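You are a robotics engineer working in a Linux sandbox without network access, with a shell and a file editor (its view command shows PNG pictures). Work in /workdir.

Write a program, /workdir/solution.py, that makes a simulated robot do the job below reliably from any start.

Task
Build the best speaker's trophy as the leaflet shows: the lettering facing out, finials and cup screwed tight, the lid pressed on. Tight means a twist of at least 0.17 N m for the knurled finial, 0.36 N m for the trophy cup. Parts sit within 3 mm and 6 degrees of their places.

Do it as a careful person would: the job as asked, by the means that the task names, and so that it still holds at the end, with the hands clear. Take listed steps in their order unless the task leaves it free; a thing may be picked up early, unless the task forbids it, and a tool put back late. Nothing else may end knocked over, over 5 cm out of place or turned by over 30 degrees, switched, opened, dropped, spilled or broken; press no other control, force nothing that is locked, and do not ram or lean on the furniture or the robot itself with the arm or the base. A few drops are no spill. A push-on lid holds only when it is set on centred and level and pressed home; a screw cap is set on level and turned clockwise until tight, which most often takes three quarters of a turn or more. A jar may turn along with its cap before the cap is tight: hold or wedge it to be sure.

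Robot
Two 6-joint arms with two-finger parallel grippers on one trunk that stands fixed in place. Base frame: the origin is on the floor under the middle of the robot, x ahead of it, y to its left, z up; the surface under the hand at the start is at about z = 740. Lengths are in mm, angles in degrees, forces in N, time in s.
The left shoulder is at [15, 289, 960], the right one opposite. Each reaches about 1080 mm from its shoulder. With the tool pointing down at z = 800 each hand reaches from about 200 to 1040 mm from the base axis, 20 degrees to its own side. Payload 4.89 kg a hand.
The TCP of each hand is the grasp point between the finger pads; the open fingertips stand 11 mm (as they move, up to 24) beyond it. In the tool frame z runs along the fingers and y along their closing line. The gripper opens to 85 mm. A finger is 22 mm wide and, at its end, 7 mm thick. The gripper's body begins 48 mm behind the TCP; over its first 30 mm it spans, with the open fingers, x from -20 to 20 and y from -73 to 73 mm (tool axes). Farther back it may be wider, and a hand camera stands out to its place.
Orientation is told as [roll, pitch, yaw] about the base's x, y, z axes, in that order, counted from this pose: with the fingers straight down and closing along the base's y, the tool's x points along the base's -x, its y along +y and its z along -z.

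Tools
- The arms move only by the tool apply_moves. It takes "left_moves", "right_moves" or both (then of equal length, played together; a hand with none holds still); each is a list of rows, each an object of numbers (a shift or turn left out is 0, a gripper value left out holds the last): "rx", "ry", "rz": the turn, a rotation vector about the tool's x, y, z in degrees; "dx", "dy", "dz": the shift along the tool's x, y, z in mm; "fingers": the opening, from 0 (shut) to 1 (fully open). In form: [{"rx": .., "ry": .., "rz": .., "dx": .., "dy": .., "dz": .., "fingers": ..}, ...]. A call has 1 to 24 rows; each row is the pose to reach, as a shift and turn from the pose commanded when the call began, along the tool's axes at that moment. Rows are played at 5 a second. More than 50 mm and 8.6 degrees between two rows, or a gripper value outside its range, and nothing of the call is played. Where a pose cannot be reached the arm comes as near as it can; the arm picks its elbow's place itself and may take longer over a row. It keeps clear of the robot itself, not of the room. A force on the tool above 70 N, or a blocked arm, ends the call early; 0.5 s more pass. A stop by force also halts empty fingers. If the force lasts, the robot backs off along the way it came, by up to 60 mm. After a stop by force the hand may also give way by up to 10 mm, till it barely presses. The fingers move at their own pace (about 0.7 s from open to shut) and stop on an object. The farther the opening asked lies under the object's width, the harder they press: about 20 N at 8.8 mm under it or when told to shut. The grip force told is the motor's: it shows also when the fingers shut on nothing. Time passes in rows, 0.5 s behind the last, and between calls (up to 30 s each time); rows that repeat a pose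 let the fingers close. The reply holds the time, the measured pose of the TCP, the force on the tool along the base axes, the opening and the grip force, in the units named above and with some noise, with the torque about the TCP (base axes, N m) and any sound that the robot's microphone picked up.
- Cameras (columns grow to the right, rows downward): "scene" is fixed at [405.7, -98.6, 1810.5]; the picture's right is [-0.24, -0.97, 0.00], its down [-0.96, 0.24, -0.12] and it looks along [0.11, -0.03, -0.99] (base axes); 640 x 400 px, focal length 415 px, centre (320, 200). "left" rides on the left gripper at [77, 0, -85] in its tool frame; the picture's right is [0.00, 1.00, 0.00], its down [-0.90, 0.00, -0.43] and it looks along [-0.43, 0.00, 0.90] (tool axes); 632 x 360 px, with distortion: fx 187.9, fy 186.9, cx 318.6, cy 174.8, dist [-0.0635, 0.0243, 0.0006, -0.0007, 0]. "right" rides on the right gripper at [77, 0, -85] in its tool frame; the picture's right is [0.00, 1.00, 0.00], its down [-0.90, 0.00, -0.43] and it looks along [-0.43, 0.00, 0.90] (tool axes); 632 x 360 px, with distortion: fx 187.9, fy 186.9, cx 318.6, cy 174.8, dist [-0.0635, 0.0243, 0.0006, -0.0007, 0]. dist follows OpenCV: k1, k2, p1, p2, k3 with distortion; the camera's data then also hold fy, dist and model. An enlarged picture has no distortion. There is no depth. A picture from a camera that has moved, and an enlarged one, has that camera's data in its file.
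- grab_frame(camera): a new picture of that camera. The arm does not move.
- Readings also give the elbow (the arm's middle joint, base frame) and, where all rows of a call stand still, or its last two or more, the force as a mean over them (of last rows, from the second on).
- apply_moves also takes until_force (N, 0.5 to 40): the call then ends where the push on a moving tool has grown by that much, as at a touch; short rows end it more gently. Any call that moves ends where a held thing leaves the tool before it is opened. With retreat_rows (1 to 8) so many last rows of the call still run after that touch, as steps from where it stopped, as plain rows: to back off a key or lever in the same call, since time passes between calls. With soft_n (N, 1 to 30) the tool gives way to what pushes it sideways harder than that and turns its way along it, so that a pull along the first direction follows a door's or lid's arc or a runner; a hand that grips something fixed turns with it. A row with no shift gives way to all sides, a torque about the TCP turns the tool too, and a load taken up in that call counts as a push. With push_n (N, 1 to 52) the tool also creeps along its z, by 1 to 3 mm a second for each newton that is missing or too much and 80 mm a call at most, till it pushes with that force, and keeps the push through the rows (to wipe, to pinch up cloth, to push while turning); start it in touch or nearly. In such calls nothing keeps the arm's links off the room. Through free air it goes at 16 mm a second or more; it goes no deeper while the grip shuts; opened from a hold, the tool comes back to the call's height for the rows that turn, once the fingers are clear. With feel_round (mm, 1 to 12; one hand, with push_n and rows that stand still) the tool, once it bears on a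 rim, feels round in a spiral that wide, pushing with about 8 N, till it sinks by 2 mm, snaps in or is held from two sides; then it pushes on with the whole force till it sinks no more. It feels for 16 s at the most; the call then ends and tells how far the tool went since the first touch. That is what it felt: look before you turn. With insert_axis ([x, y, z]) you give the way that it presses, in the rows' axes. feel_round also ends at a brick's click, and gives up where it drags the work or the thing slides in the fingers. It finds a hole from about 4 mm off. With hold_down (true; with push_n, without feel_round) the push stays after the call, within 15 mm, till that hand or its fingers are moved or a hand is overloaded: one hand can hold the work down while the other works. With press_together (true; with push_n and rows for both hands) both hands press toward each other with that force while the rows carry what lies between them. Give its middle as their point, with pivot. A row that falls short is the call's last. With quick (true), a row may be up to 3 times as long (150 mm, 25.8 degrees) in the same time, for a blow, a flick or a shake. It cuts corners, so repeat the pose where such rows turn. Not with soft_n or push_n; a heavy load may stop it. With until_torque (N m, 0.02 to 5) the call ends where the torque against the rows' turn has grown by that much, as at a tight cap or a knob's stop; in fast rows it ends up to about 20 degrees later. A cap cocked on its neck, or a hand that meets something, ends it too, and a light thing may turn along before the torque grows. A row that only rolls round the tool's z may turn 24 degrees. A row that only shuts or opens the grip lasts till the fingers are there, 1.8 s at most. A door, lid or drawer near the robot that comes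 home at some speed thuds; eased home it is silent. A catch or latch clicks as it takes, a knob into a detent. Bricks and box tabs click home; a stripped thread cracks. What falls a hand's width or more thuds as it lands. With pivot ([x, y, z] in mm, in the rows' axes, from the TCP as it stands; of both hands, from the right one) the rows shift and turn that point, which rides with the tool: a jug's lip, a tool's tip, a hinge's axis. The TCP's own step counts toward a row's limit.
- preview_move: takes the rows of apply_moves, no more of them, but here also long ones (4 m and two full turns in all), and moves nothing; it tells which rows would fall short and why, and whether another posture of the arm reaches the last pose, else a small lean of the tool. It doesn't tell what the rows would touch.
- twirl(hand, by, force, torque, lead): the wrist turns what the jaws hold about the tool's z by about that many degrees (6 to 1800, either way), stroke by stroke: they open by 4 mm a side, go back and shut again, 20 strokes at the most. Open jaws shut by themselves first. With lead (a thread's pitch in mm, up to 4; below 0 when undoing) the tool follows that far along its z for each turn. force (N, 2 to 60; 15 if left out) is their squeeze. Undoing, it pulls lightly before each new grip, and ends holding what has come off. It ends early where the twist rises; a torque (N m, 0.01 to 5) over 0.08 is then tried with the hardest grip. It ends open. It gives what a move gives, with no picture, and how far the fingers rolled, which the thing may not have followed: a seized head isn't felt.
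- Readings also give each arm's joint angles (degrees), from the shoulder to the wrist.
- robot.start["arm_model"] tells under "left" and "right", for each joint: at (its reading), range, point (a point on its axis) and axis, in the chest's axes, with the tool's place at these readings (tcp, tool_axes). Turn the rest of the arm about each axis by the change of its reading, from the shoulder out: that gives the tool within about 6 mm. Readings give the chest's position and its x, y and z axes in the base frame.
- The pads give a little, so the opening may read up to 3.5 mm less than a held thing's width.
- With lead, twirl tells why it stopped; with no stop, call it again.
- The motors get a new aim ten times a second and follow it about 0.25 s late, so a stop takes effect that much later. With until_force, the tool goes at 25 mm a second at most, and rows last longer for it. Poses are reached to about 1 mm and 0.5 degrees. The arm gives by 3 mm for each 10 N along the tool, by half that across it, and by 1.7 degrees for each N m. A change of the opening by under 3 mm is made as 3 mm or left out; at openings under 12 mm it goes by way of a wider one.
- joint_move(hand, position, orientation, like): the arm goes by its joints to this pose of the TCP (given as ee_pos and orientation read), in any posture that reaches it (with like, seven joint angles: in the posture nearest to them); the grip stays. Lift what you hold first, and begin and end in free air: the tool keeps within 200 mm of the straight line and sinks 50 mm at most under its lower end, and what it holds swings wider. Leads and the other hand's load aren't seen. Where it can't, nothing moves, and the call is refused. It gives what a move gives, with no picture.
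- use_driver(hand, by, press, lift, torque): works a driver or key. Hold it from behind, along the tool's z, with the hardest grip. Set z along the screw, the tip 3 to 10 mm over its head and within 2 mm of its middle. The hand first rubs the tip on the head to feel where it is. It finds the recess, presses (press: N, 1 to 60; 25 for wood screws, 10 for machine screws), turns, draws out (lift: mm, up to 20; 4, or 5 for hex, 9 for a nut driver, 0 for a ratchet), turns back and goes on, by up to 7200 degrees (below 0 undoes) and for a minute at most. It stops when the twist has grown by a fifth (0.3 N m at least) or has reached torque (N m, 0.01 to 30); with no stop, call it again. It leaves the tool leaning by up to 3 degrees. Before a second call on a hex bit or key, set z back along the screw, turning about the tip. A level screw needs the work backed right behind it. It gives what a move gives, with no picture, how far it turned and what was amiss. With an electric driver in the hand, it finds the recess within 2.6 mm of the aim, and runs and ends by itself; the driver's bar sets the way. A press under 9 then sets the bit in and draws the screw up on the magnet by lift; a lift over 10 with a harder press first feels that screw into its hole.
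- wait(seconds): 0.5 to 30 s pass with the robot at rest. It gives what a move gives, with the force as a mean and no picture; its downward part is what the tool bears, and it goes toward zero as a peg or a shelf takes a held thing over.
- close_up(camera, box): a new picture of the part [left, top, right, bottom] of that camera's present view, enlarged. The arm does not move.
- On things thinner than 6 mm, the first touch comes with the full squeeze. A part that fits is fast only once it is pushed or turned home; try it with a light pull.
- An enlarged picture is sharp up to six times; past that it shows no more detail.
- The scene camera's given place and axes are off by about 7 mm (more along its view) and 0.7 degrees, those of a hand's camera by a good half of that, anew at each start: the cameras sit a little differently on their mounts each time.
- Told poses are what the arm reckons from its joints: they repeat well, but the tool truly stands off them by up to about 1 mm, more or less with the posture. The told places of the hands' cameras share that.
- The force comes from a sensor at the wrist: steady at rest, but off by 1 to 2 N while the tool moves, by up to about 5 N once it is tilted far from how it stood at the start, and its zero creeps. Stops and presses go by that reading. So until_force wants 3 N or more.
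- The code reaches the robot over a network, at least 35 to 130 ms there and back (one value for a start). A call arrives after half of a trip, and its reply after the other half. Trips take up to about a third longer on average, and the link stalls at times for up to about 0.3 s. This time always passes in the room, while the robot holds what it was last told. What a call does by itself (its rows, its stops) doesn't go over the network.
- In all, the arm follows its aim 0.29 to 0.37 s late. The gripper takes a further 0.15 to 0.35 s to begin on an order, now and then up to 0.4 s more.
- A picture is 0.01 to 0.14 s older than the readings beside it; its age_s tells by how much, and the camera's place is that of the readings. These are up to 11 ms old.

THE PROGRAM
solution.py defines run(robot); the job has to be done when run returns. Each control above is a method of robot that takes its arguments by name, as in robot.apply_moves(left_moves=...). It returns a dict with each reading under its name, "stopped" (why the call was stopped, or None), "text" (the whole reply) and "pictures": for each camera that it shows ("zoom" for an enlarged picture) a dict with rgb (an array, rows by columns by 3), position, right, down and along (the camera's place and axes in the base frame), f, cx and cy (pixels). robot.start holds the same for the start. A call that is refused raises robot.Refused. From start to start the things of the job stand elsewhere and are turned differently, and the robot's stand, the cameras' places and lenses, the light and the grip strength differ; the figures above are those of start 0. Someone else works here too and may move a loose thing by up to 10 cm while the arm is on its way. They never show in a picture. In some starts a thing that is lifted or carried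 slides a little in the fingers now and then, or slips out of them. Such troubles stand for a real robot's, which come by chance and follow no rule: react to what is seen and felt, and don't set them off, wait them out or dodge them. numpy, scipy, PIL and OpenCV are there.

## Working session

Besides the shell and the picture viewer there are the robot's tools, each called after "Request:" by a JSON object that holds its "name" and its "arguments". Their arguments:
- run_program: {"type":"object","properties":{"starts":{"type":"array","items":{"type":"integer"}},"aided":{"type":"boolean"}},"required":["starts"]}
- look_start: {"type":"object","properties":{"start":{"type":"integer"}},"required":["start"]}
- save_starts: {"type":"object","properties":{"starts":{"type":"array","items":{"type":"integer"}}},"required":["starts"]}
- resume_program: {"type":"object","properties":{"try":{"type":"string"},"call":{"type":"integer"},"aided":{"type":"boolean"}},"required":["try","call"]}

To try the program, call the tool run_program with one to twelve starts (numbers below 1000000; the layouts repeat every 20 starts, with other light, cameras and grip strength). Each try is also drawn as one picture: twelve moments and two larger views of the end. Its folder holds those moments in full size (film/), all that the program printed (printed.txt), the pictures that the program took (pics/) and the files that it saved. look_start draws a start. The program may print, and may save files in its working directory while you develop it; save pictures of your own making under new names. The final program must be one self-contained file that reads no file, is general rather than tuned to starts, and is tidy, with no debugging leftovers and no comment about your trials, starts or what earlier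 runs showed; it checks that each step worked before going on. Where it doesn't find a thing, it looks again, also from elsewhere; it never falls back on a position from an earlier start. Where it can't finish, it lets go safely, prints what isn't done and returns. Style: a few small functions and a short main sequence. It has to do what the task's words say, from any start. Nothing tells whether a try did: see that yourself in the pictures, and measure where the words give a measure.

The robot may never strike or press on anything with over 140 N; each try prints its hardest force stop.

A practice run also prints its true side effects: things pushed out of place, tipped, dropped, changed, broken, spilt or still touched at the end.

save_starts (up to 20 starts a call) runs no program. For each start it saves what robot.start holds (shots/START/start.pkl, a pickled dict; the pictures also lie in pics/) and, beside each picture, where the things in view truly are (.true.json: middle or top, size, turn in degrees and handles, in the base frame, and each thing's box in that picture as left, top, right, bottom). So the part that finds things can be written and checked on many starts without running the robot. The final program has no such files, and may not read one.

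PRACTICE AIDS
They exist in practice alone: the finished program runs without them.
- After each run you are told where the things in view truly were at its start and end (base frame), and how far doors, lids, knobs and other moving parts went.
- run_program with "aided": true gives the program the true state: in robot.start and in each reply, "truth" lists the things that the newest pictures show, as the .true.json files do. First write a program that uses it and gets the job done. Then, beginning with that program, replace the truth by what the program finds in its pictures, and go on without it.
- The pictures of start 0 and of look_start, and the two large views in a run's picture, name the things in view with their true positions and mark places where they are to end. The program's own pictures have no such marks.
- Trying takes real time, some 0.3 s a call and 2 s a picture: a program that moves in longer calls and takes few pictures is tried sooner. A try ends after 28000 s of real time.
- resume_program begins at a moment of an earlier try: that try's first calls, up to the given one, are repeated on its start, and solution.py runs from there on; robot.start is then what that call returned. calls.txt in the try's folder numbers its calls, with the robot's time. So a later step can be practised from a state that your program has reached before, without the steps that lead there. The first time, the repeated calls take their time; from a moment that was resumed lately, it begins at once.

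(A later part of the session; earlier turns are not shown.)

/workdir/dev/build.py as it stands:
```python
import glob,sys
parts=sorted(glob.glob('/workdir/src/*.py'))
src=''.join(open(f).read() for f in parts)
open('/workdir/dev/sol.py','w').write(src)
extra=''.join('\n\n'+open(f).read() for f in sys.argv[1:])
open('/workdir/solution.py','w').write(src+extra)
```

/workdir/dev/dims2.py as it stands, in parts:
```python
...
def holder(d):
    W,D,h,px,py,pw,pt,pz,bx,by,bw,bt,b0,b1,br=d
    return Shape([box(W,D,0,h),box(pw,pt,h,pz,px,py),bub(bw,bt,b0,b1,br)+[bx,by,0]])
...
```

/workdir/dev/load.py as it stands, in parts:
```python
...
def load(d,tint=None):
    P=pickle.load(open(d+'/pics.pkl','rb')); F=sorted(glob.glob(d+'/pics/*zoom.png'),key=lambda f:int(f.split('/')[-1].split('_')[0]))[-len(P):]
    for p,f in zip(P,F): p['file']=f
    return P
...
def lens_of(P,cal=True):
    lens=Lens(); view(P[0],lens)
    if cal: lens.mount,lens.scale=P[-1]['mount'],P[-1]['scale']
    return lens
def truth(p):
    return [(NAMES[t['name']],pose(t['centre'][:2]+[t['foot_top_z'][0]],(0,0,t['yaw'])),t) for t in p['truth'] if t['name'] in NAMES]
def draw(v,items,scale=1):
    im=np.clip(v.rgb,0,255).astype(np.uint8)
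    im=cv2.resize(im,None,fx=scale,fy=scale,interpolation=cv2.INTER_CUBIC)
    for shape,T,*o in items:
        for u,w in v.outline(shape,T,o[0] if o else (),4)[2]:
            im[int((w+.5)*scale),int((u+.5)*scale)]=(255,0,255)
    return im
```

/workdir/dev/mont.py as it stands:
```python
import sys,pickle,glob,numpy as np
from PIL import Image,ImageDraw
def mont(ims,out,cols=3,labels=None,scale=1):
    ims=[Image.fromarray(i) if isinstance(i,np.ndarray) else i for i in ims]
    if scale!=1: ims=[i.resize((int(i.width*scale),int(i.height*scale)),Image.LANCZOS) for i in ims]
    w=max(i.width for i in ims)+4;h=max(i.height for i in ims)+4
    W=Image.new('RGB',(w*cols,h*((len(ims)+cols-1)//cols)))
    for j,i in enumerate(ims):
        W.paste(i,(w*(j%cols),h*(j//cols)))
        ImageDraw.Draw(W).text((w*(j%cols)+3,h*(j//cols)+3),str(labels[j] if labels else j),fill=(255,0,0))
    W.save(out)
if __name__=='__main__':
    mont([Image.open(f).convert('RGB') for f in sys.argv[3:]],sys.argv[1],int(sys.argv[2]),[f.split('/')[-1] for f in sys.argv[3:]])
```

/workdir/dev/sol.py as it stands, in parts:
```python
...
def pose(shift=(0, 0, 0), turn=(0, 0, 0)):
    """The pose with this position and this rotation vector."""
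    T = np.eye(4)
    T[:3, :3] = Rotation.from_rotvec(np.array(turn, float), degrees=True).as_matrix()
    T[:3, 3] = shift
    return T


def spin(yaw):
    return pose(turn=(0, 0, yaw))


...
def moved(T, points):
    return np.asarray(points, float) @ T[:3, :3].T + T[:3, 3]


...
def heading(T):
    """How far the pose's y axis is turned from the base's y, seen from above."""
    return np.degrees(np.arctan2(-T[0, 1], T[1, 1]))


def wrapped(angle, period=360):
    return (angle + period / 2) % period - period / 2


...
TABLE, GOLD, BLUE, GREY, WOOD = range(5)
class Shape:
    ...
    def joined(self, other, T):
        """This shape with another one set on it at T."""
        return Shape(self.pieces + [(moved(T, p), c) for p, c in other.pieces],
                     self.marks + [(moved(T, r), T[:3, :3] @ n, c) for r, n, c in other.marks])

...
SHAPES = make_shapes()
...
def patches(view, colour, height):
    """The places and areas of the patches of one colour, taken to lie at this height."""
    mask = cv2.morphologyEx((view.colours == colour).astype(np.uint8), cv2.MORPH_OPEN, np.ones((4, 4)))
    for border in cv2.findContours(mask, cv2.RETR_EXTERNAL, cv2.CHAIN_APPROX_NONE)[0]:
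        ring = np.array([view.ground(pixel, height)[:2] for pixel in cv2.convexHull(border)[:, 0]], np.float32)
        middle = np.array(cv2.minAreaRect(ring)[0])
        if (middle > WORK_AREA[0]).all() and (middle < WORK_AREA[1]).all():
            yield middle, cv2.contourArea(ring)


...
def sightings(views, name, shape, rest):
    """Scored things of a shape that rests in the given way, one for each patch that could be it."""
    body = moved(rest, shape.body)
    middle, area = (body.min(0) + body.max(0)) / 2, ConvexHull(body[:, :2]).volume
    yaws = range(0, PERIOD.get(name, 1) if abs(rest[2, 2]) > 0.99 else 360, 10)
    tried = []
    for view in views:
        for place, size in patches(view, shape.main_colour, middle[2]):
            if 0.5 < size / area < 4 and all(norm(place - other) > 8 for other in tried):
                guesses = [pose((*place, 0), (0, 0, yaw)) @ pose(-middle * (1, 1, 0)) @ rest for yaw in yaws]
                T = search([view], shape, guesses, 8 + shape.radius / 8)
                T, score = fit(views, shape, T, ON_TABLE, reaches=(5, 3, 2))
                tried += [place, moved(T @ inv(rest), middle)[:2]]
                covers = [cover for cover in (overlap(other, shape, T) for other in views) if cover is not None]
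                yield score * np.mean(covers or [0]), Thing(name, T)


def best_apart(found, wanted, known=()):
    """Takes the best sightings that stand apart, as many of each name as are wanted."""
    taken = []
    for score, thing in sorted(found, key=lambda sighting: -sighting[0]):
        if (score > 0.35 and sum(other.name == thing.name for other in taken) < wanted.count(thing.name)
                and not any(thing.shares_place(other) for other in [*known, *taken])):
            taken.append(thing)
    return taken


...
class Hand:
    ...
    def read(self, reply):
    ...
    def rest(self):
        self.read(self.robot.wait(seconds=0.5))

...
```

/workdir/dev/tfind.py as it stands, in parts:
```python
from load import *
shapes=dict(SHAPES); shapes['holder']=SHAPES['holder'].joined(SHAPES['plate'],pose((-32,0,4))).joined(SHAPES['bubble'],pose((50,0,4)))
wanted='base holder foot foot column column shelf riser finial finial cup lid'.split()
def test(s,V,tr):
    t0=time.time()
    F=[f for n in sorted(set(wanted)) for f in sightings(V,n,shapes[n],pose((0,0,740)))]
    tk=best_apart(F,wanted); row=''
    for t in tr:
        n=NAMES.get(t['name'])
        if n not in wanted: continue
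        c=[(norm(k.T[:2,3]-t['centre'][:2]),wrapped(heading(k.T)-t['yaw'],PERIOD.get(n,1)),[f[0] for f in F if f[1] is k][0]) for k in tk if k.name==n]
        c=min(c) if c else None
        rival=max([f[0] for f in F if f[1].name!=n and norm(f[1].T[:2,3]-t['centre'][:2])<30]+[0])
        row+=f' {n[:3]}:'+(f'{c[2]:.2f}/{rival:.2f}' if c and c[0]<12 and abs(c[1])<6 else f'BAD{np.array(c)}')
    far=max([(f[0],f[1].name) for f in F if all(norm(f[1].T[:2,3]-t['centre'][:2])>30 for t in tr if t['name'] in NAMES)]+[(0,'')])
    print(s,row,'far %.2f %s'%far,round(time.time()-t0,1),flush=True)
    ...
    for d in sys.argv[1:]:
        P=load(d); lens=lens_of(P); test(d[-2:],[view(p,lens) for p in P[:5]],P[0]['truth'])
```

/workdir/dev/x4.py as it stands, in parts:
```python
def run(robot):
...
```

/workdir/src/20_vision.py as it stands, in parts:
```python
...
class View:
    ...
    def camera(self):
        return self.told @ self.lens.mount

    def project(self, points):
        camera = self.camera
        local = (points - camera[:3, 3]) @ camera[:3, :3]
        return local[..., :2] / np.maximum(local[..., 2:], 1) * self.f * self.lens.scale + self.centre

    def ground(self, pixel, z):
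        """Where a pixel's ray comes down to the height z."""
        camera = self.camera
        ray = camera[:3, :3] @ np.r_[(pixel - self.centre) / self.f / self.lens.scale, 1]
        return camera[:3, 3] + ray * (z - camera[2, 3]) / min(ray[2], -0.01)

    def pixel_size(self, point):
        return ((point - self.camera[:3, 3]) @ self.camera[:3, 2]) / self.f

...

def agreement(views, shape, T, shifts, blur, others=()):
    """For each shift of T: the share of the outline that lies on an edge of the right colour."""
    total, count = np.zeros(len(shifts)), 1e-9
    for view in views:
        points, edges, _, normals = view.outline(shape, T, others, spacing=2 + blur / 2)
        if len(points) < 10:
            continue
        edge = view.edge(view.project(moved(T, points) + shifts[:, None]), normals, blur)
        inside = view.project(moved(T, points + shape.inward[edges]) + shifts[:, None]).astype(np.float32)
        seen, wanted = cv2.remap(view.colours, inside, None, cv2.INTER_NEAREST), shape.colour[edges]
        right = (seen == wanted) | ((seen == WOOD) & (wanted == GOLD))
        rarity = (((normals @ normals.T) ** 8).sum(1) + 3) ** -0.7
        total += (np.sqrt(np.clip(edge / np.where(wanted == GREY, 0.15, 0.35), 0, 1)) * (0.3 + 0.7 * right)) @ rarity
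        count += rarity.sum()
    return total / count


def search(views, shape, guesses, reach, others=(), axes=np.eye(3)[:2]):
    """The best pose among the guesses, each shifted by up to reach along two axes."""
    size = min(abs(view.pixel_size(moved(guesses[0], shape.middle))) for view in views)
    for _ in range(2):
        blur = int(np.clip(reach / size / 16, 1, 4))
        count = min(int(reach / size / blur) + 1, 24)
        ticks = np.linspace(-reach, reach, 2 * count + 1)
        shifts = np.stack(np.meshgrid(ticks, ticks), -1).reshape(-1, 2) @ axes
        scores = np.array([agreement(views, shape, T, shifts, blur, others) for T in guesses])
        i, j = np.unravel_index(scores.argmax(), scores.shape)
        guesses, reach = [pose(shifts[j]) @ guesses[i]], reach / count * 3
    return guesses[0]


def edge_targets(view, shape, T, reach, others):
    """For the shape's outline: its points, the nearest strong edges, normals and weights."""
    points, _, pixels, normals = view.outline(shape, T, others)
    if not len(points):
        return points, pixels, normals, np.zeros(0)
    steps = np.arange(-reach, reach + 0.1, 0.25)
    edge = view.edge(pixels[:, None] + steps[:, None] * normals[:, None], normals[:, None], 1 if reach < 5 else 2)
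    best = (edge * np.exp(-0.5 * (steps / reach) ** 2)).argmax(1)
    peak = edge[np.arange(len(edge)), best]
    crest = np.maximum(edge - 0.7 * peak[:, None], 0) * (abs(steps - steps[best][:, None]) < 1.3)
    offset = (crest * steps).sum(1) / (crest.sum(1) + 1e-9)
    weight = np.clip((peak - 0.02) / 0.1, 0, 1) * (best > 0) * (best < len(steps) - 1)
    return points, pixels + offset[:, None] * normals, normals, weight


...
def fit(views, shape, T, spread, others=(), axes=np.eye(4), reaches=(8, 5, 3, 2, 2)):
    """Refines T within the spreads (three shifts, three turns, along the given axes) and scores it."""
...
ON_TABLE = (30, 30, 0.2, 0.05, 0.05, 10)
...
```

View /workdir/tmp/s.png

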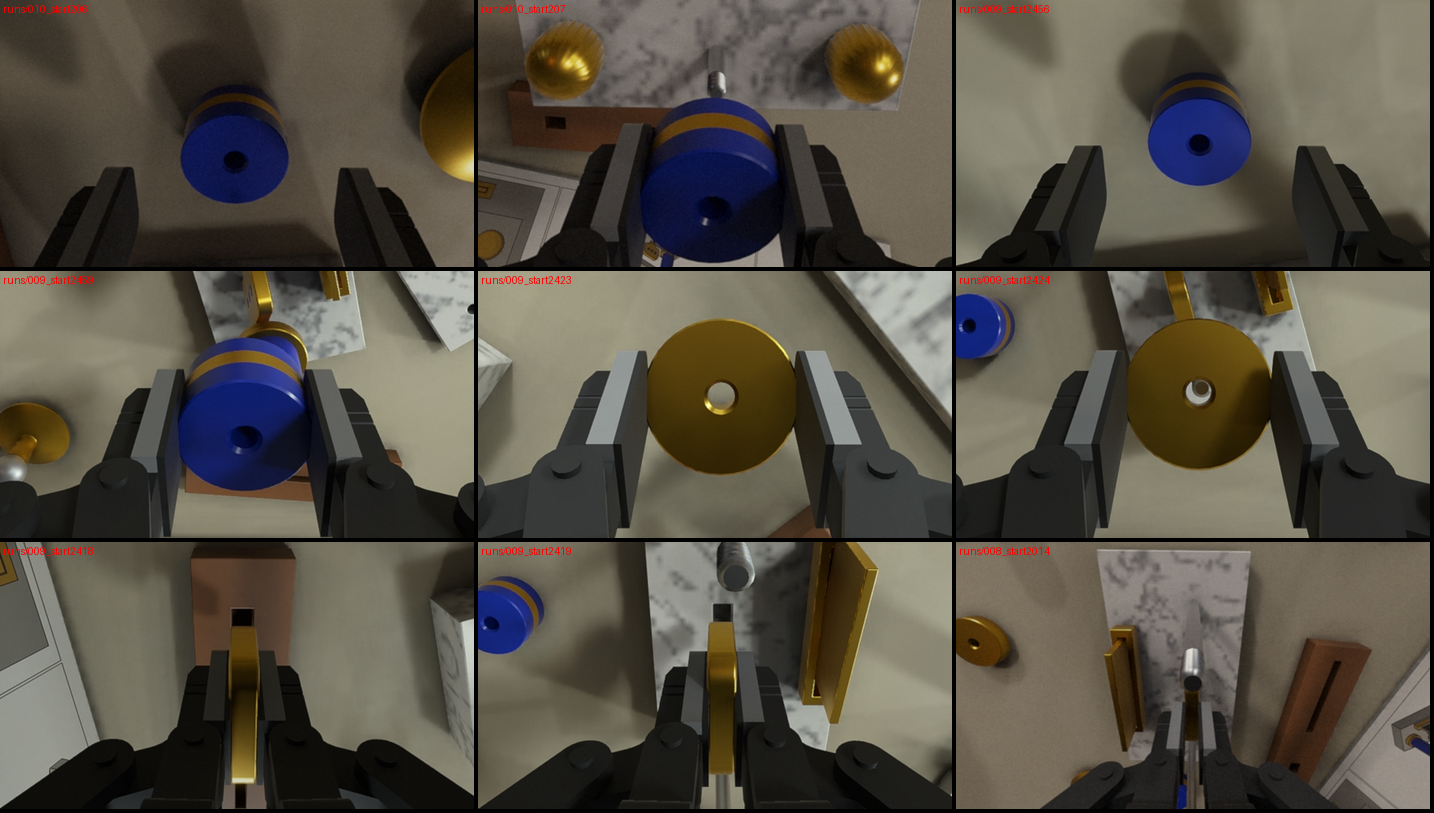

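```bash
cd /workdir && export OMP_NUM_THREADS=1 && python - <<'E'
p='src/20_vision.py'; s=open(p).read()
a=s.index('def search('); b=s.index('def edge_targets')
s=s[:a]+'''def search(views, shape, T, reach, yaws=(0,), others=(), axes=np.eye(3)[:2]):
    """The best pose among T's shifts by up to reach along two axes and its turns about the vertical."""
    def turned_by(yaw):
        middle = pose(moved(T, shape.middle))
        return middle @ spin(yaw) @ inv(middle) @ T

    size = min(abs(view.pixel_size(moved(T, shape.middle))) for view in views)
    for guesses in (yaws[::3], yaws):
        blur = int(np.clip(reach / size / 16, 1, 4))
        count = min(int(reach / size / blur) + 1, 24)
        ticks = np.linspace(-reach, reach, 2 * count + 1)
        shifts = np.stack(np.meshgrid(ticks, ticks), -1).reshape(-1, 2) @ axes
        scores = np.array([agreement(views, shape, turned_by(yaw), shifts, blur, others) for yaw in guesses])
        i, j = np.unravel_index(scores.argmax(), scores.shape)
        T, reach = pose(shifts[j]) @ T, reach / count * 3
    return turned_by(yaws[i])


'''+s[b:]
open(p,'w').write(s)
E
cat > src/30_find.py <<'E'


# ---------------------------------------------------------------- finding things on the table

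PERIOD = {"base": 360, "plate": 360, "bubble": 360, "holder": 180, "shelf": 180, "cup": 180}
IN_HOLDER = {"plate": pose((-32, 0, 4)), "bubble": pose((50, 0, 4))}
PRINTED = {"plate": (28, 2, 14, 30), "bubble": (15, 4, 35, 41)}
WORK_AREA = np.array([[170, -720], [930, 380]])


class Thing:
    """A shape at a pose."""

    def __init__(self, name, T, shape=None):
        self.name, self.T, self.shape = name, T, shape or SHAPES[name]

    @property
    def middle(self):
        return moved(self.T, self.shape.middle)

    @property
    def points(self):
        return moved(self.T, self.shape.points)

    def shares_place(self, other):
        a, b = (cv2.convexHull(thing.points[:, :2].astype(np.float32)) for thing in (self, other))
        return cv2.intersectConvexConvex(a, b)[0] > 0.3 * min(cv2.contourArea(a), cv2.contourArea(b))


def patches(view, colour, height):
    """The places and areas of the patches of one colour, taken to lie at this height."""
    mask = cv2.morphologyEx((view.colours == colour).astype(np.uint8), cv2.MORPH_OPEN, np.ones((4, 4)))
    for border in cv2.findContours(mask, cv2.RETR_EXTERNAL, cv2.CHAIN_APPROX_NONE)[0]:
        ring = np.array([view.ground(pixel, height)[:2] for pixel in cv2.convexHull(border)[:, 0]], np.float32)
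        middle = np.array(cv2.minAreaRect(ring)[0])
        if (middle > WORK_AREA[0]).all() and (middle < WORK_AREA[1]).all():
            yield middle, cv2.contourArea(ring)


def overlap(views, shape, T):
    """How well the shape's silhouette and a patch of its colour cover each other, where it is in view."""
    covers = []
    for view in views:
        pixels = view.project(moved(T, shape.points))
        if (pixels > 0).all() and (pixels < view.colours.shape[::-1]).all():
            drawn, seen = np.zeros_like(view.colours), view.colours
            for points, colour in sorted(shape.pieces, key=lambda piece: moved(T, piece[0])[:, 2].max()):
                cv2.fillConvexPoly(drawn, cv2.convexHull(view.project(moved(T, points)).round().astype(int)), colour)
            away = cv2.distanceTransform((drawn == 0).astype(np.uint8), cv2.DIST_L2, 3) * view.pixel_size(T[:3, 3])
            inner, rim = cv2.erode(drawn, np.ones((3, 3))) > 0, (away > 2) & (away < 7)
            covers.append(alike(seen[inner], drawn[inner]).mean() - (seen[rim] == shape.main_colour).mean())
    return np.mean(covers or [0])


def rated(views, thing, others=()):
    """The thing as it best fits the views, with its score."""
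    T, score = fit(views, thing.shape, thing.T, ON_TABLE, others, reaches=(5, 3, 2))
    return score * overlap(views, thing.shape, T), Thing(thing.name, T, thing.shape)


def sightings(views, name, shape, rest):
    """Scored things of a shape that rests in the given way, one for each patch that could be it."""
    body = moved(rest, shape.body)
    middle, area = (body.min(0) + body.max(0)) / 2, ConvexHull(body[:, :2]).volume
    yaws = range(0, PERIOD.get(name, 1) if abs(rest[2, 2]) > 0.99 else 360, 3)
    tried = []
    for view in views:
        for place, size in patches(view, shape.main_colour, middle[2]):
            if 0.5 < size / area < 4 and all(norm(place - other) > 8 for other in tried):
                T = search([view], shape, pose((*(place - middle[:2]), 0)) @ rest, 8 + shape.radius / 8, yaws)
                if overlap([view], shape, T) > 0.45:
                    tried.append(place)
                    yield rated(views, Thing(name, T, shape))


def best_apart(found, wanted):
    """Takes the best sightings that stand apart, as many of each name as are wanted."""
    taken = []
    for score, thing in sorted(found, key=lambda sighting: -sighting[0]):
        if (score > 0.4 and sum(other.name == thing.name for other in taken) < wanted.count(thing.name)
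                and not any(thing.shares_place(other) for other in taken)):
            taken.append(thing)
    return taken


def slotted(views, holder, names):
    """Those of the named parts that stand in the holder."""
    found = []
    for name in set(names) & set(IN_HOLDER):
        fits = [fit(views, SHAPES[name], holder.T @ spin(yaw) @ IN_HOLDER[name], (1, 1, 0.01, 0.01, 0.01, 0.3),
                    [(holder.shape, holder.T)], reaches=(3, 2)) for yaw in (0, 180)]
        T, score = max(fits, key=lambda option: option[1])
        found += [Thing(name, T)] * int(score > 0.5)
    return found


def print_contrast(view, thing):
    """How strong a pattern there is on that face of the plate or the bubble which the camera sees."""
    half, depth, low, high = PRINTED[thing.name]
    y = depth * np.sign(moved(inv(thing.T), view.camera[:3, 3])[1])
    face = np.stack(np.meshgrid(np.arange(-half, half, 0.5), y, np.arange(low, high, 0.5)), -1)[0]
    red = np.log(cv2.remap(view.rgb[..., 0], view.project(moved(thing.T, face)).astype(np.float32), None, 1) + 8)
    return np.std(red - cv2.blur(red, (1, 21)))
E
python - <<'E'
p='/workdir/src/20_vision.py'; s=open(p).read()
s=s.replace('''        seen, wanted = cv2.remap(view.colours, inside, None, cv2.INTER_NEAREST), shape.colour[edges]
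        right = (seen == wanted) | ((seen == WOOD) & (wanted == GOLD))
''','''        wanted = shape.colour[edges]
        right = alike(cv2.remap(view.colours, inside, None, cv2.INTER_NEAREST), wanted)
''')
s=s.replace('''def agreement(''','''def alike(colours, others):
    """Whether colours match; gold in the shade looks like wood."""
    return np.where(colours == WOOD, GOLD, colours) == np.where(others == WOOD, GOLD, others)


def agreement(''')
open(p,'w').write(s)
p='/workdir/dev/tfind.py'; s=open(p).read()
s=s.replace("; shapes['holder']=SHAPES['holder'].joined(SHAPES['plate'],pose((-32,0,4))).joined(SHAPES['bubble'],pose((50,0,4)))","")
s=s.replace("    far=max(","""    h=[k for k in tk if k.name=='holder'][0]
    for n in IN_HOLDER:
        fs=[fit(V, SHAPES[n], h.T @ spin(yaw) @ IN_HOLDER[n], (1, 1, 0.01, 0.01, 0.01, 0.3),[(h.shape, h.T)], reaches=(3, 2)) for yaw in (0, 180)]
        fs.sort(key=lambda f:abs(wrapped(heading(f[0])+90)))
        row+=' %s:%.2f/%.2f'%(n[:3],fs[0][1],fs[1][1])
    far=max(""")
s=s.replace("P[0]['truth'])","pickle.load(open(f'runs/006_start{d[-2:]}/log.pkl','rb'))['truth'])")
open(p,'w').write(s)
E
sed -i '/^IN_HOLDER/d' src/50_job.py
python dev/build.py; (python dev/tfind.py one > tmp/one.txt &) ; python dev/tfind.py runs/009_start2?; cat tmp/one.txt
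```

```text
20  bas:0.66/0.19 foo:0.94/0.28 col:0.82/0.17 foo:0.89/0.28 col:0.86/0.25 she:0.73/0.00 ris:0.65/0.20 fin:0.92/0.13 fin:0.94/0.00 cup:BAD[  0.4  -15.46   0.58] lid:0.81/0.29 hol:0.60/0.15 pla:0.61/0.24 bub:0.56/0.20 far 0.19 foot 128.0
21  bas:0.73/0.00 foo:0.94/0.32 col:0.91/0.22 foo:0.89/0.30 col:0.83/0.26 she:0.86/0.00 ris:0.72/0.25 fin:0.96/0.00 fin:0.98/0.16 cup:0.71/0.08 lid:0.84/0.29 hol:0.56/0.00 pla:0.56/0.27 bub:0.54/0.34 far 0.16 lid 124.6
22  bas:0.77/0.18 foo:0.90/0.30 col:0.82/0.35 foo:0.78/0.28 col:0.85/0.08 she:0.89/0.11 ris:0.62/0.12 fin:0.88/0.00 fin:0.88/0.00 cup:0.77/0.15 lid:0.83/0.24 hol:0.64/0.25 pla:0.62/0.27 bub:0.52/0.39 far 0.08 foot 104.2
23  bas:0.65/0.21 foo:0.92/0.42 col:0.84/0.08 foo:0.90/0.31 col:0.84/0.18 she:0.89/0.13 ris:0.65/0.21 fin:0.91/0.00 fin:0.92/0.00 cup:BAD[  0.58 -33.33   0.58] lid:0.79/0.12 hol:0.61/0.26 pla:0.60/0.26 bub:0.55/0.32 far 0.11 lid 110.5
Still running in the background as job /tmp/bash_jobs.1000/34aeb41c0ae2 (pid 3083).
```

```bash
cd /workdir && kill -- -$(cat /tmp/bash_jobs.1000/34aeb41c0ae2/pid); cat tmp/one.txt; export OMP_NUM_THREADS=1; cat > dev/t4.py <<'E'
from load import *
import cProfile,pstats
ims=[]
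for s,ks in ((20,(0,2)),(23,(0,2)),(24,(0,2))):
    P=load(f'runs/009_start{s}'); lens=lens_of(P)
    T=[T for n,T,t in truth(P[0]) if n=='cup'][0]
    V=[view(p,lens) for p in P[:5]]
    T=fit(V,SHAPES['cup'],T,(2,2,.1,.01,.01,.01))[0]
    print([round(agreement(V,SHAPES['cup'],T@spin(y),np.zeros((1,3)),1)[0],2) for y in range(0,180,10)])
    print([round(overlap(V,SHAPES['cup'],T@spin(y)),2) for y in range(0,180,10)])
    for k in ks:
        v=V[k]; u,w=(v.project(moved(T,SHAPES['cup'].middle))*3).astype(int)
        ims.append(draw(v,[(SHAPES['cup'],T)],3)[max(w-170,0):w+170,max(u-170,0):u+170])
mont(ims,'tmp/s.png',3)
cProfile.run("[list(sightings(V,n,SHAPES[n],pose((0,0,740)))) for n in ('cup','base','foot')]",'tmp/prof'); pstats.Stats('tmp/prof').sort_stats('cumtime').print_stats(14)
E
python dev/t4.py | cut -c1-150 | grep -v '^$'
```

```text
20  bas:0.62/0.00 foo:0.97/0.39 col:0.65/0.40 foo:0.87/0.27 col:0.97/0.00 she:0.72/0.00 ris:0.53/0.34 fin:0.82/0.18 fin:0.99/0.00 cup:BAD[  4.97 -23.44   0.67] lid:0.86/0.34 hol:0.61/0.17 pla:0.67/0.43 bub:0.44/0.15 far 0.34 foot 14.7
21  bas:0.67/0.33 foo:0.96/0.41 col:0.86/0.45 foo:0.80/0.39 col:0.90/0.49 she:0.78/0.00 ris:0.67/0.00 fin:0.87/0.00 fin:0.92/0.15 cup:0.69/0.40 lid:0.85/0.30 hol:0.47/0.00 pla:0.51/0.40 bub:0.50/0.21 far 0.51 foot 16.6
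22  bas:0.75/0.00 foo:0.94/0.26 col:0.78/0.46 foo:0.81/0.40 col:0.83/0.36 she:0.88/0.00 ris:0.71/0.48 fin:0.90/0.00 fin:0.94/0.00 cup:0.73/0.00 lid:0.81/0.46 hol:0.66/0.21 pla:0.51/0.32 bub:0.45/0.33 far 0.48 foot 15.1
23  bas:0.65/0.00 foo:0.68/0.50 col:0.78/0.00 foo:0.79/0.50 col:0.83/0.00 she:0.93/0.00 ris:0.70/0.50 fin:0.80/0.00 fin:0.69/0.00 cup:BAD[  3.13 -34.17   0.61] lid:0.82/0.22 hol:0.48/0.00 pla:0.56/0.35 bub:0.41/0.22 far 0.49 foot 21.4
24  bas:0.75/0.21 foo:0.80/0.33 col:0.83/0.00 foo:0.98/0.48 col:0.70/0.40 she:0.83/0.00 ris:0.68/0.39 fin:0.68/0.00 fin:0.84/0.00 cup:BAD[  0.46 -24.06   0.59] lid:0.65/0.38 hol:0.50/0.00 pla:0.51/0.39 bub:0.49/0.21 far 0.50 foot 16.6
25  bas:0.71/0.00 foo:0.83/0.44 col:0.79/0.51 foo:0.83/0.51 col:0.71/0.32 she:0.77/0.00 ris:0.68/0.00 fin:0.78/0.00 fin:0.97/0.00 cup:BAD[ 7.18 12.27  0.66] lid:0.80/0.47 hol:0.52/0.29 pla:0.59/0.38 bub:0.42/0.32 far 0.48 foot 16.1
26  bas:0.76/0.00 foo:0.82/0.37 col:0.92/0.27 foo:0.99/0.44 col:0.86/0.31 she:0.84/0.00 ris:0.61/0.33 fin:0.93/0.00 fin:0.94/0.00 cup:0.68/0.00 lid:0.81/0.35 hol:0.62/0.19 pla:0.57/0.33 bub:0.47/0.18 far 0.48 foot 15.4
27  bas:0.64/0.00 foo:1.00/0.36 col:0.90/0.32 foo:1.00/0.45 col:0.68/0.48 she:0.80/0.00 ris:0.70/0.64 fin:0.94/0.19 fin:0.89/0.00 cup:0.74/0.36 lid:0.76/0.36 hol:0.65/0.00 pla:0.68/0.41 bub:0.42/0.14 far 0.46 foot 18.3
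28  bas:0.77/0.00 foo:0.97/0.00 col:0.51/0.44 foo:0.89/0.37 col:0.97/0.39 she:0.85/0.11 ris:0.72/0.43 fin:0.95/0.00 fin:0.95/0.00 cup:BAD[ 4.24 67.18  0.64] lid:0.84/0.26 hol:0.46/0.00 pla:0.41/0.21 bub:0.53/0.19 far 0.28 lid 14.0
29  bas:0.80/0.00 foo:1.00/0.40 col:0.86/0.43 foo:1.00/0.47 col:0.89/0.43 she:0.85/0.00 ris:0.71/0.38 fin:1.00/0.00 fin:1.00/0.16 cup:0.77/0.00 lid:0.72/0.32 hol:0.58/0.00 pla:0.50/0.36 bub:0.62/0.13 far 0.31 finial 17.2
30  bas:0.81/0.00 foo:0.88/0.34 col:0.80/0.36 foo:0.84/0.45 col:0.97/0.00 she:0.89/0.11 ris:0.71/0.59 fin:0.98/0.00 fin:0.91/0.00 cup:0.70/0.00 lid:0.80/0.24 hol:0.72/0.22 pla:0.54/0.28 bub:0.46/0.22 far 0.41 foot 14.4
31  bas:0.64/0.00 foo:0.87/0.41 col:0.92/0.00 foo:0.78/0.49 col:0.89/0.00 she:0.98/0.13 ris:0.72/0.49 fin:0.95/0.00 fin:0.86/0.00 cup:0.73/0.00 lid:0.85/0.32 hol:0.57/0.10 pla:0.54/0.32 bub:0.43/0.18 far 0.50 foot 19.7
[np.float64(0.67), np.float64(0.56), np.float64(0.54), np.float64(0.54), np.float64(0.53), np.float64(0.52), np.float64(0.53), np.float64(0.53), np.fl
[np.float64(0.99), np.float64(0.94), np.float64(0.92), np.float64(0.9), np.float64(0.9), np.float64(0.9), np.float64(0.9), np.float64(0.9), np.float64
[np.float64(0.65), np.float64(0.57), np.float64(0.54), np.float64(0.55), np.float64(0.54), np.float64(0.54), np.float64(0.54), np.float64(0.53), np.fl
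[np.float64(0.97), np.float64(0.92), np.float64(0.92), np.float64(0.91), np.float64(0.91), np.float64(0.91), np.float64(0.91), np.float64(0.9), np.flo
[np.float64(0.66), np.float64(0.57), np.float64(0.53), np.float64(0.54), np.float64(0.51), np.float64(0.52), np.float64(0.52), np.float64(0.53), np.fl
[np.float64(0.98), np.float64(0.93), np.float64(0.91), np.float64(0.91), np.float64(0.9), np.float64(0.91), np.float64(0.9), np.float64(0.9), np.float
Mon Dec 28 12:43:15 2026    tmp/prof
         1188514 function calls in 107.577 seconds
   Ordered by: cumulative time
   List reduced from 173 to 14 due to restriction <14>
   ncalls  tottime  percall  cumtime  percall filename:lineno(function)
        1    0.000    0.000  107.577  107.577 {built-in method builtins.exec}
        1    0.000    0.000  107.577  107.577 <string>:1(<module>)
       18    0.003    0.000  107.576    5.976 /workdir/dev/sol.py:423(sightings)
       35    0.317    0.009  106.454    3.042 /workdir/dev/sol.py:285(search)
     2443   38.441    0.016  105.661    0.043 /workdir/dev/sol.py:268(agreement)
    12345   40.432    0.003   40.524    0.003 /workdir/dev/sol.py:225(project)
     2603   12.322    0.005   16.994    0.007 /workdir/dev/sol.py:239(edge)
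     2728    0.408    0.000    6.721    0.002 /workdir/dev/sol.py:250(outline)
     2728    0.750    0.000    5.638    0.002 /workdir/dev/sol.py:102(outline)
     5074    4.279    0.001    4.279    0.001 {remap}
     2728    3.097    0.001    4.033    0.001 /workdir/dev/sol.py:89(hides)
    16504    1.661    0.000    1.661    0.000 {method 'astype' of 'numpy.ndarray' objects}
    76779    1.234    0.000    1.234    0.000 {method 'reduce' of 'numpy.ufunc' objects}
     2532    0.954    0.000    0.957    0.000 /workdir/dev/sol.py:263(alike)
```

View /workdir/tmp/s.png

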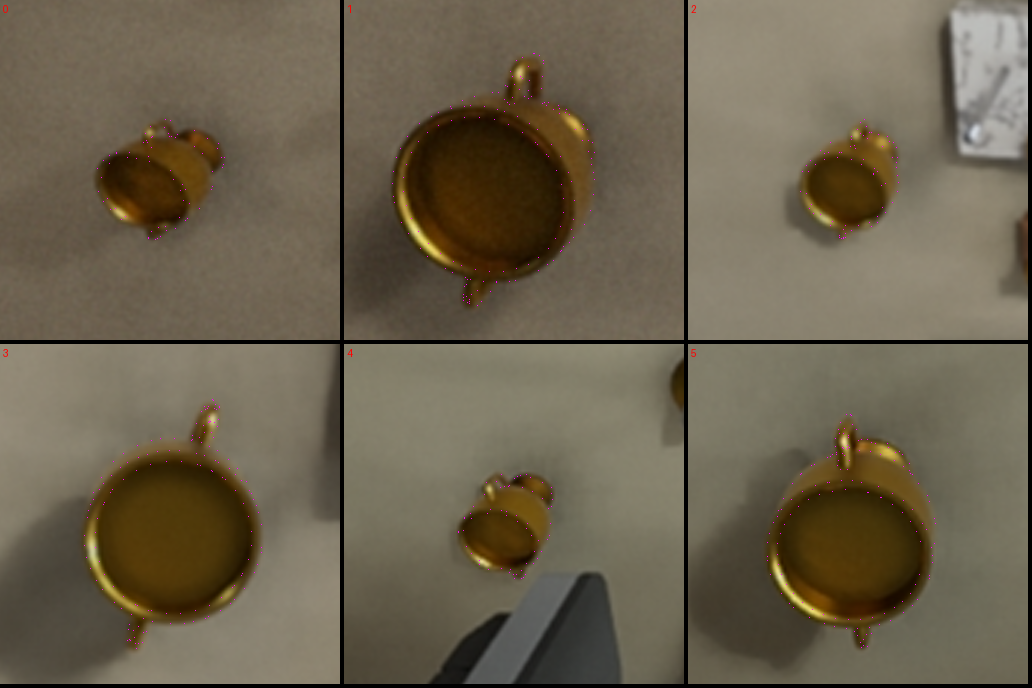

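```bash
cd /workdir && export OMP_NUM_THREADS=1 && python - <<'E'
p='src/20_vision.py'; s=open(p).read()
a=s.index('def search('); b=s.index('def edge_targets')
s=s[:a]+'''def search(views, shape, T, reach, yaws=(0,), others=(), axes=np.eye(3)[:2]):
    """The best pose among T's turns about the vertical and its shifts by up to reach along two axes."""
    middle = pose(moved(T, shape.middle))
    guesses = [middle @ spin(yaw) @ inv(middle) @ T for yaw in yaws]
    size = min(abs(view.pixel_size(middle[:3, 3])) for view in views)
    for _ in range(2):
        count = min(int(reach / size / 1.5) + 1, 14)
        blur = int(np.clip(reach / size / count, 1, 6))
        ticks = np.linspace(-reach, reach, 2 * count + 1)
        shifts = np.stack(np.meshgrid(ticks, ticks), -1).reshape(-1, 2) @ axes
        scores = np.array([agreement(views, shape, guess, shifts, blur, others) for guess in guesses])
        i, j = np.unravel_index(scores.argmax(), scores.shape)
        guesses, reach = [pose(shifts[j]) @ guesses[i]], reach / count * 1.5
    return guesses[0]


'''+s[b:]
s=s.replace("spacing=2 + blur / 2","spacing=2 + blur")
open(p,'w').write(s)
p='src/30_find.py'; s=open(p).read()
s=s.replace("else 360, 3)","else 360, 5)")
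s=s.replace("8 + shape.radius / 8, yaws)","8 + shape.radius / 8, yaws[::2])")
s=s.replace("""                    yield rated(views, Thing(name, T, shape))
""","""                    T = search(views, shape, fit(views, shape, T, ON_TABLE, reaches=(5, 3))[0], 1, yaws)
                    yield rated(views, Thing(name, T, shape))
""")
s=s.replace("int(score > 0.5)","int(score > 0.45)")
open(p,'w').write(s)
E
python dev/build.py; (python dev/tfind.py one > tmp/one.txt &) ; timeout 500 python dev/tfind.py runs/009_start2?; cat tmp/one.txt | cut -c1-14,180-
```

```text
20  bas:0.70/0.00 foo:0.95/0.28 col:0.80/0.18 foo:0.90/0.27 col:0.85/0.25 she:0.74/0.00 ris:0.64/0.23 fin:0.92/0.16 fin:0.93/0.00 cup:0.71/0.23 lid:0.82/0.31 hol:0.59/0.24 pla:0.62/0.24 bub:0.55/0.20 far 0.31 foot 38.4
21  bas:0.71/0.00 foo:0.94/0.32 col:0.90/0.21 foo:0.90/0.31 col:0.83/0.28 she:0.85/0.00 ris:0.70/0.29 fin:0.98/0.00 fin:0.98/0.16 cup:0.71/0.08 lid:0.83/0.25 hol:0.57/0.00 pla:0.57/0.29 bub:0.54/0.33 far 0.11 lid 37.8
22  bas:0.77/0.19 foo:0.91/0.31 col:0.84/0.37 foo:0.79/0.28 col:0.92/0.09 she:0.89/0.00 ris:0.62/0.14 fin:0.86/0.00 fin:0.87/0.00 cup:0.79/0.16 lid:0.82/0.29 hol:0.65/0.25 pla:0.63/0.28 bub:0.52/0.41 far 0.08 foot 36.7
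23  bas:0.65/0.00 foo:0.89/0.37 col:0.82/0.09 foo:0.88/0.31 col:0.88/0.18 she:0.90/0.14 ris:0.66/0.19 fin:0.93/0.00 fin:0.92/0.00 cup:0.72/0.26 lid:0.80/0.10 hol:0.61/0.24 pla:0.61/0.24 bub:0.52/0.33 far 0.11 lid 50.0
24  bas:0.76/0.04 foo:0.89/0.32 col:0.82/0.11 foo:0.96/0.33 col:0.84/0.32 she:0.86/0.08 ris:0.49/0.08 fin:0.94/0.00 fin:0.95/0.00 cup:0.70/0.17 lid:0.74/0.17 hol:0.61/0.20 pla:0.57/0.28 bub:0.59/0.32 far 0.10 lid 55.8
25  bas:0.73/0.00 foo:0.87/0.31 col:0.80/0.22 foo:0.86/0.34 col:0.76/0.25 she:0.85/0.00 ris:0.70/0.40 fin:0.83/0.00 fin:0.99/0.00 cup:0.76/0.23 lid:0.84/0.23 hol:0.69/0.27 pla:0.58/0.32 bub:0.52/0.39 far 0.16 foot 60.2
20  bas:0.59/0.56/0.23 pla:0.72/0.46 bub:0.45/0.14 far 0.40 foot 3.8
21  bas:0.68/03/0.38 bub:0.48/0.20 far 0.50 foot 4.8
22  bas:0.74/04/0.39 bub:0.52/0.38 far 0.50 foot 5.1
23  bas:0.66/0.48/0.15 pla:0.60/0.41 bub:0.38/0.18 far 0.50 foot 5.8
24  bas:0.82/0.52/0.17 pla:0.49/0.42 bub:0.47/0.21 far 0.55 foot 4.9
25  bas:0.72/0/0.24 pla:0.50/0.44 bub:0.42/0.33 far 0.48 foot 4.5
26  bas:0.76/07/0.35 bub:0.51/0.20 far 0.48 foot 4.6
27  bas:0.64/0:0.76/0.36 hol:0.65/0.00 pla:0.67/0.42 bub:0.44/0.18 far 0.49 foot 6.2
28  bas:0.77/03/0.26 bub:0.46/0.14 far 0.27 lid 5.3
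29  bas:0.77/08/0.33 bub:0.53/0.14 far 0.42 riser 5.6
30  bas:0.83/03/0.27 bub:0.47/0.28 far 0.39 foot 5.1
31  bas:0.68/03/0.37 bub:0.44/0.18 far 0.47 foot 5.9
```

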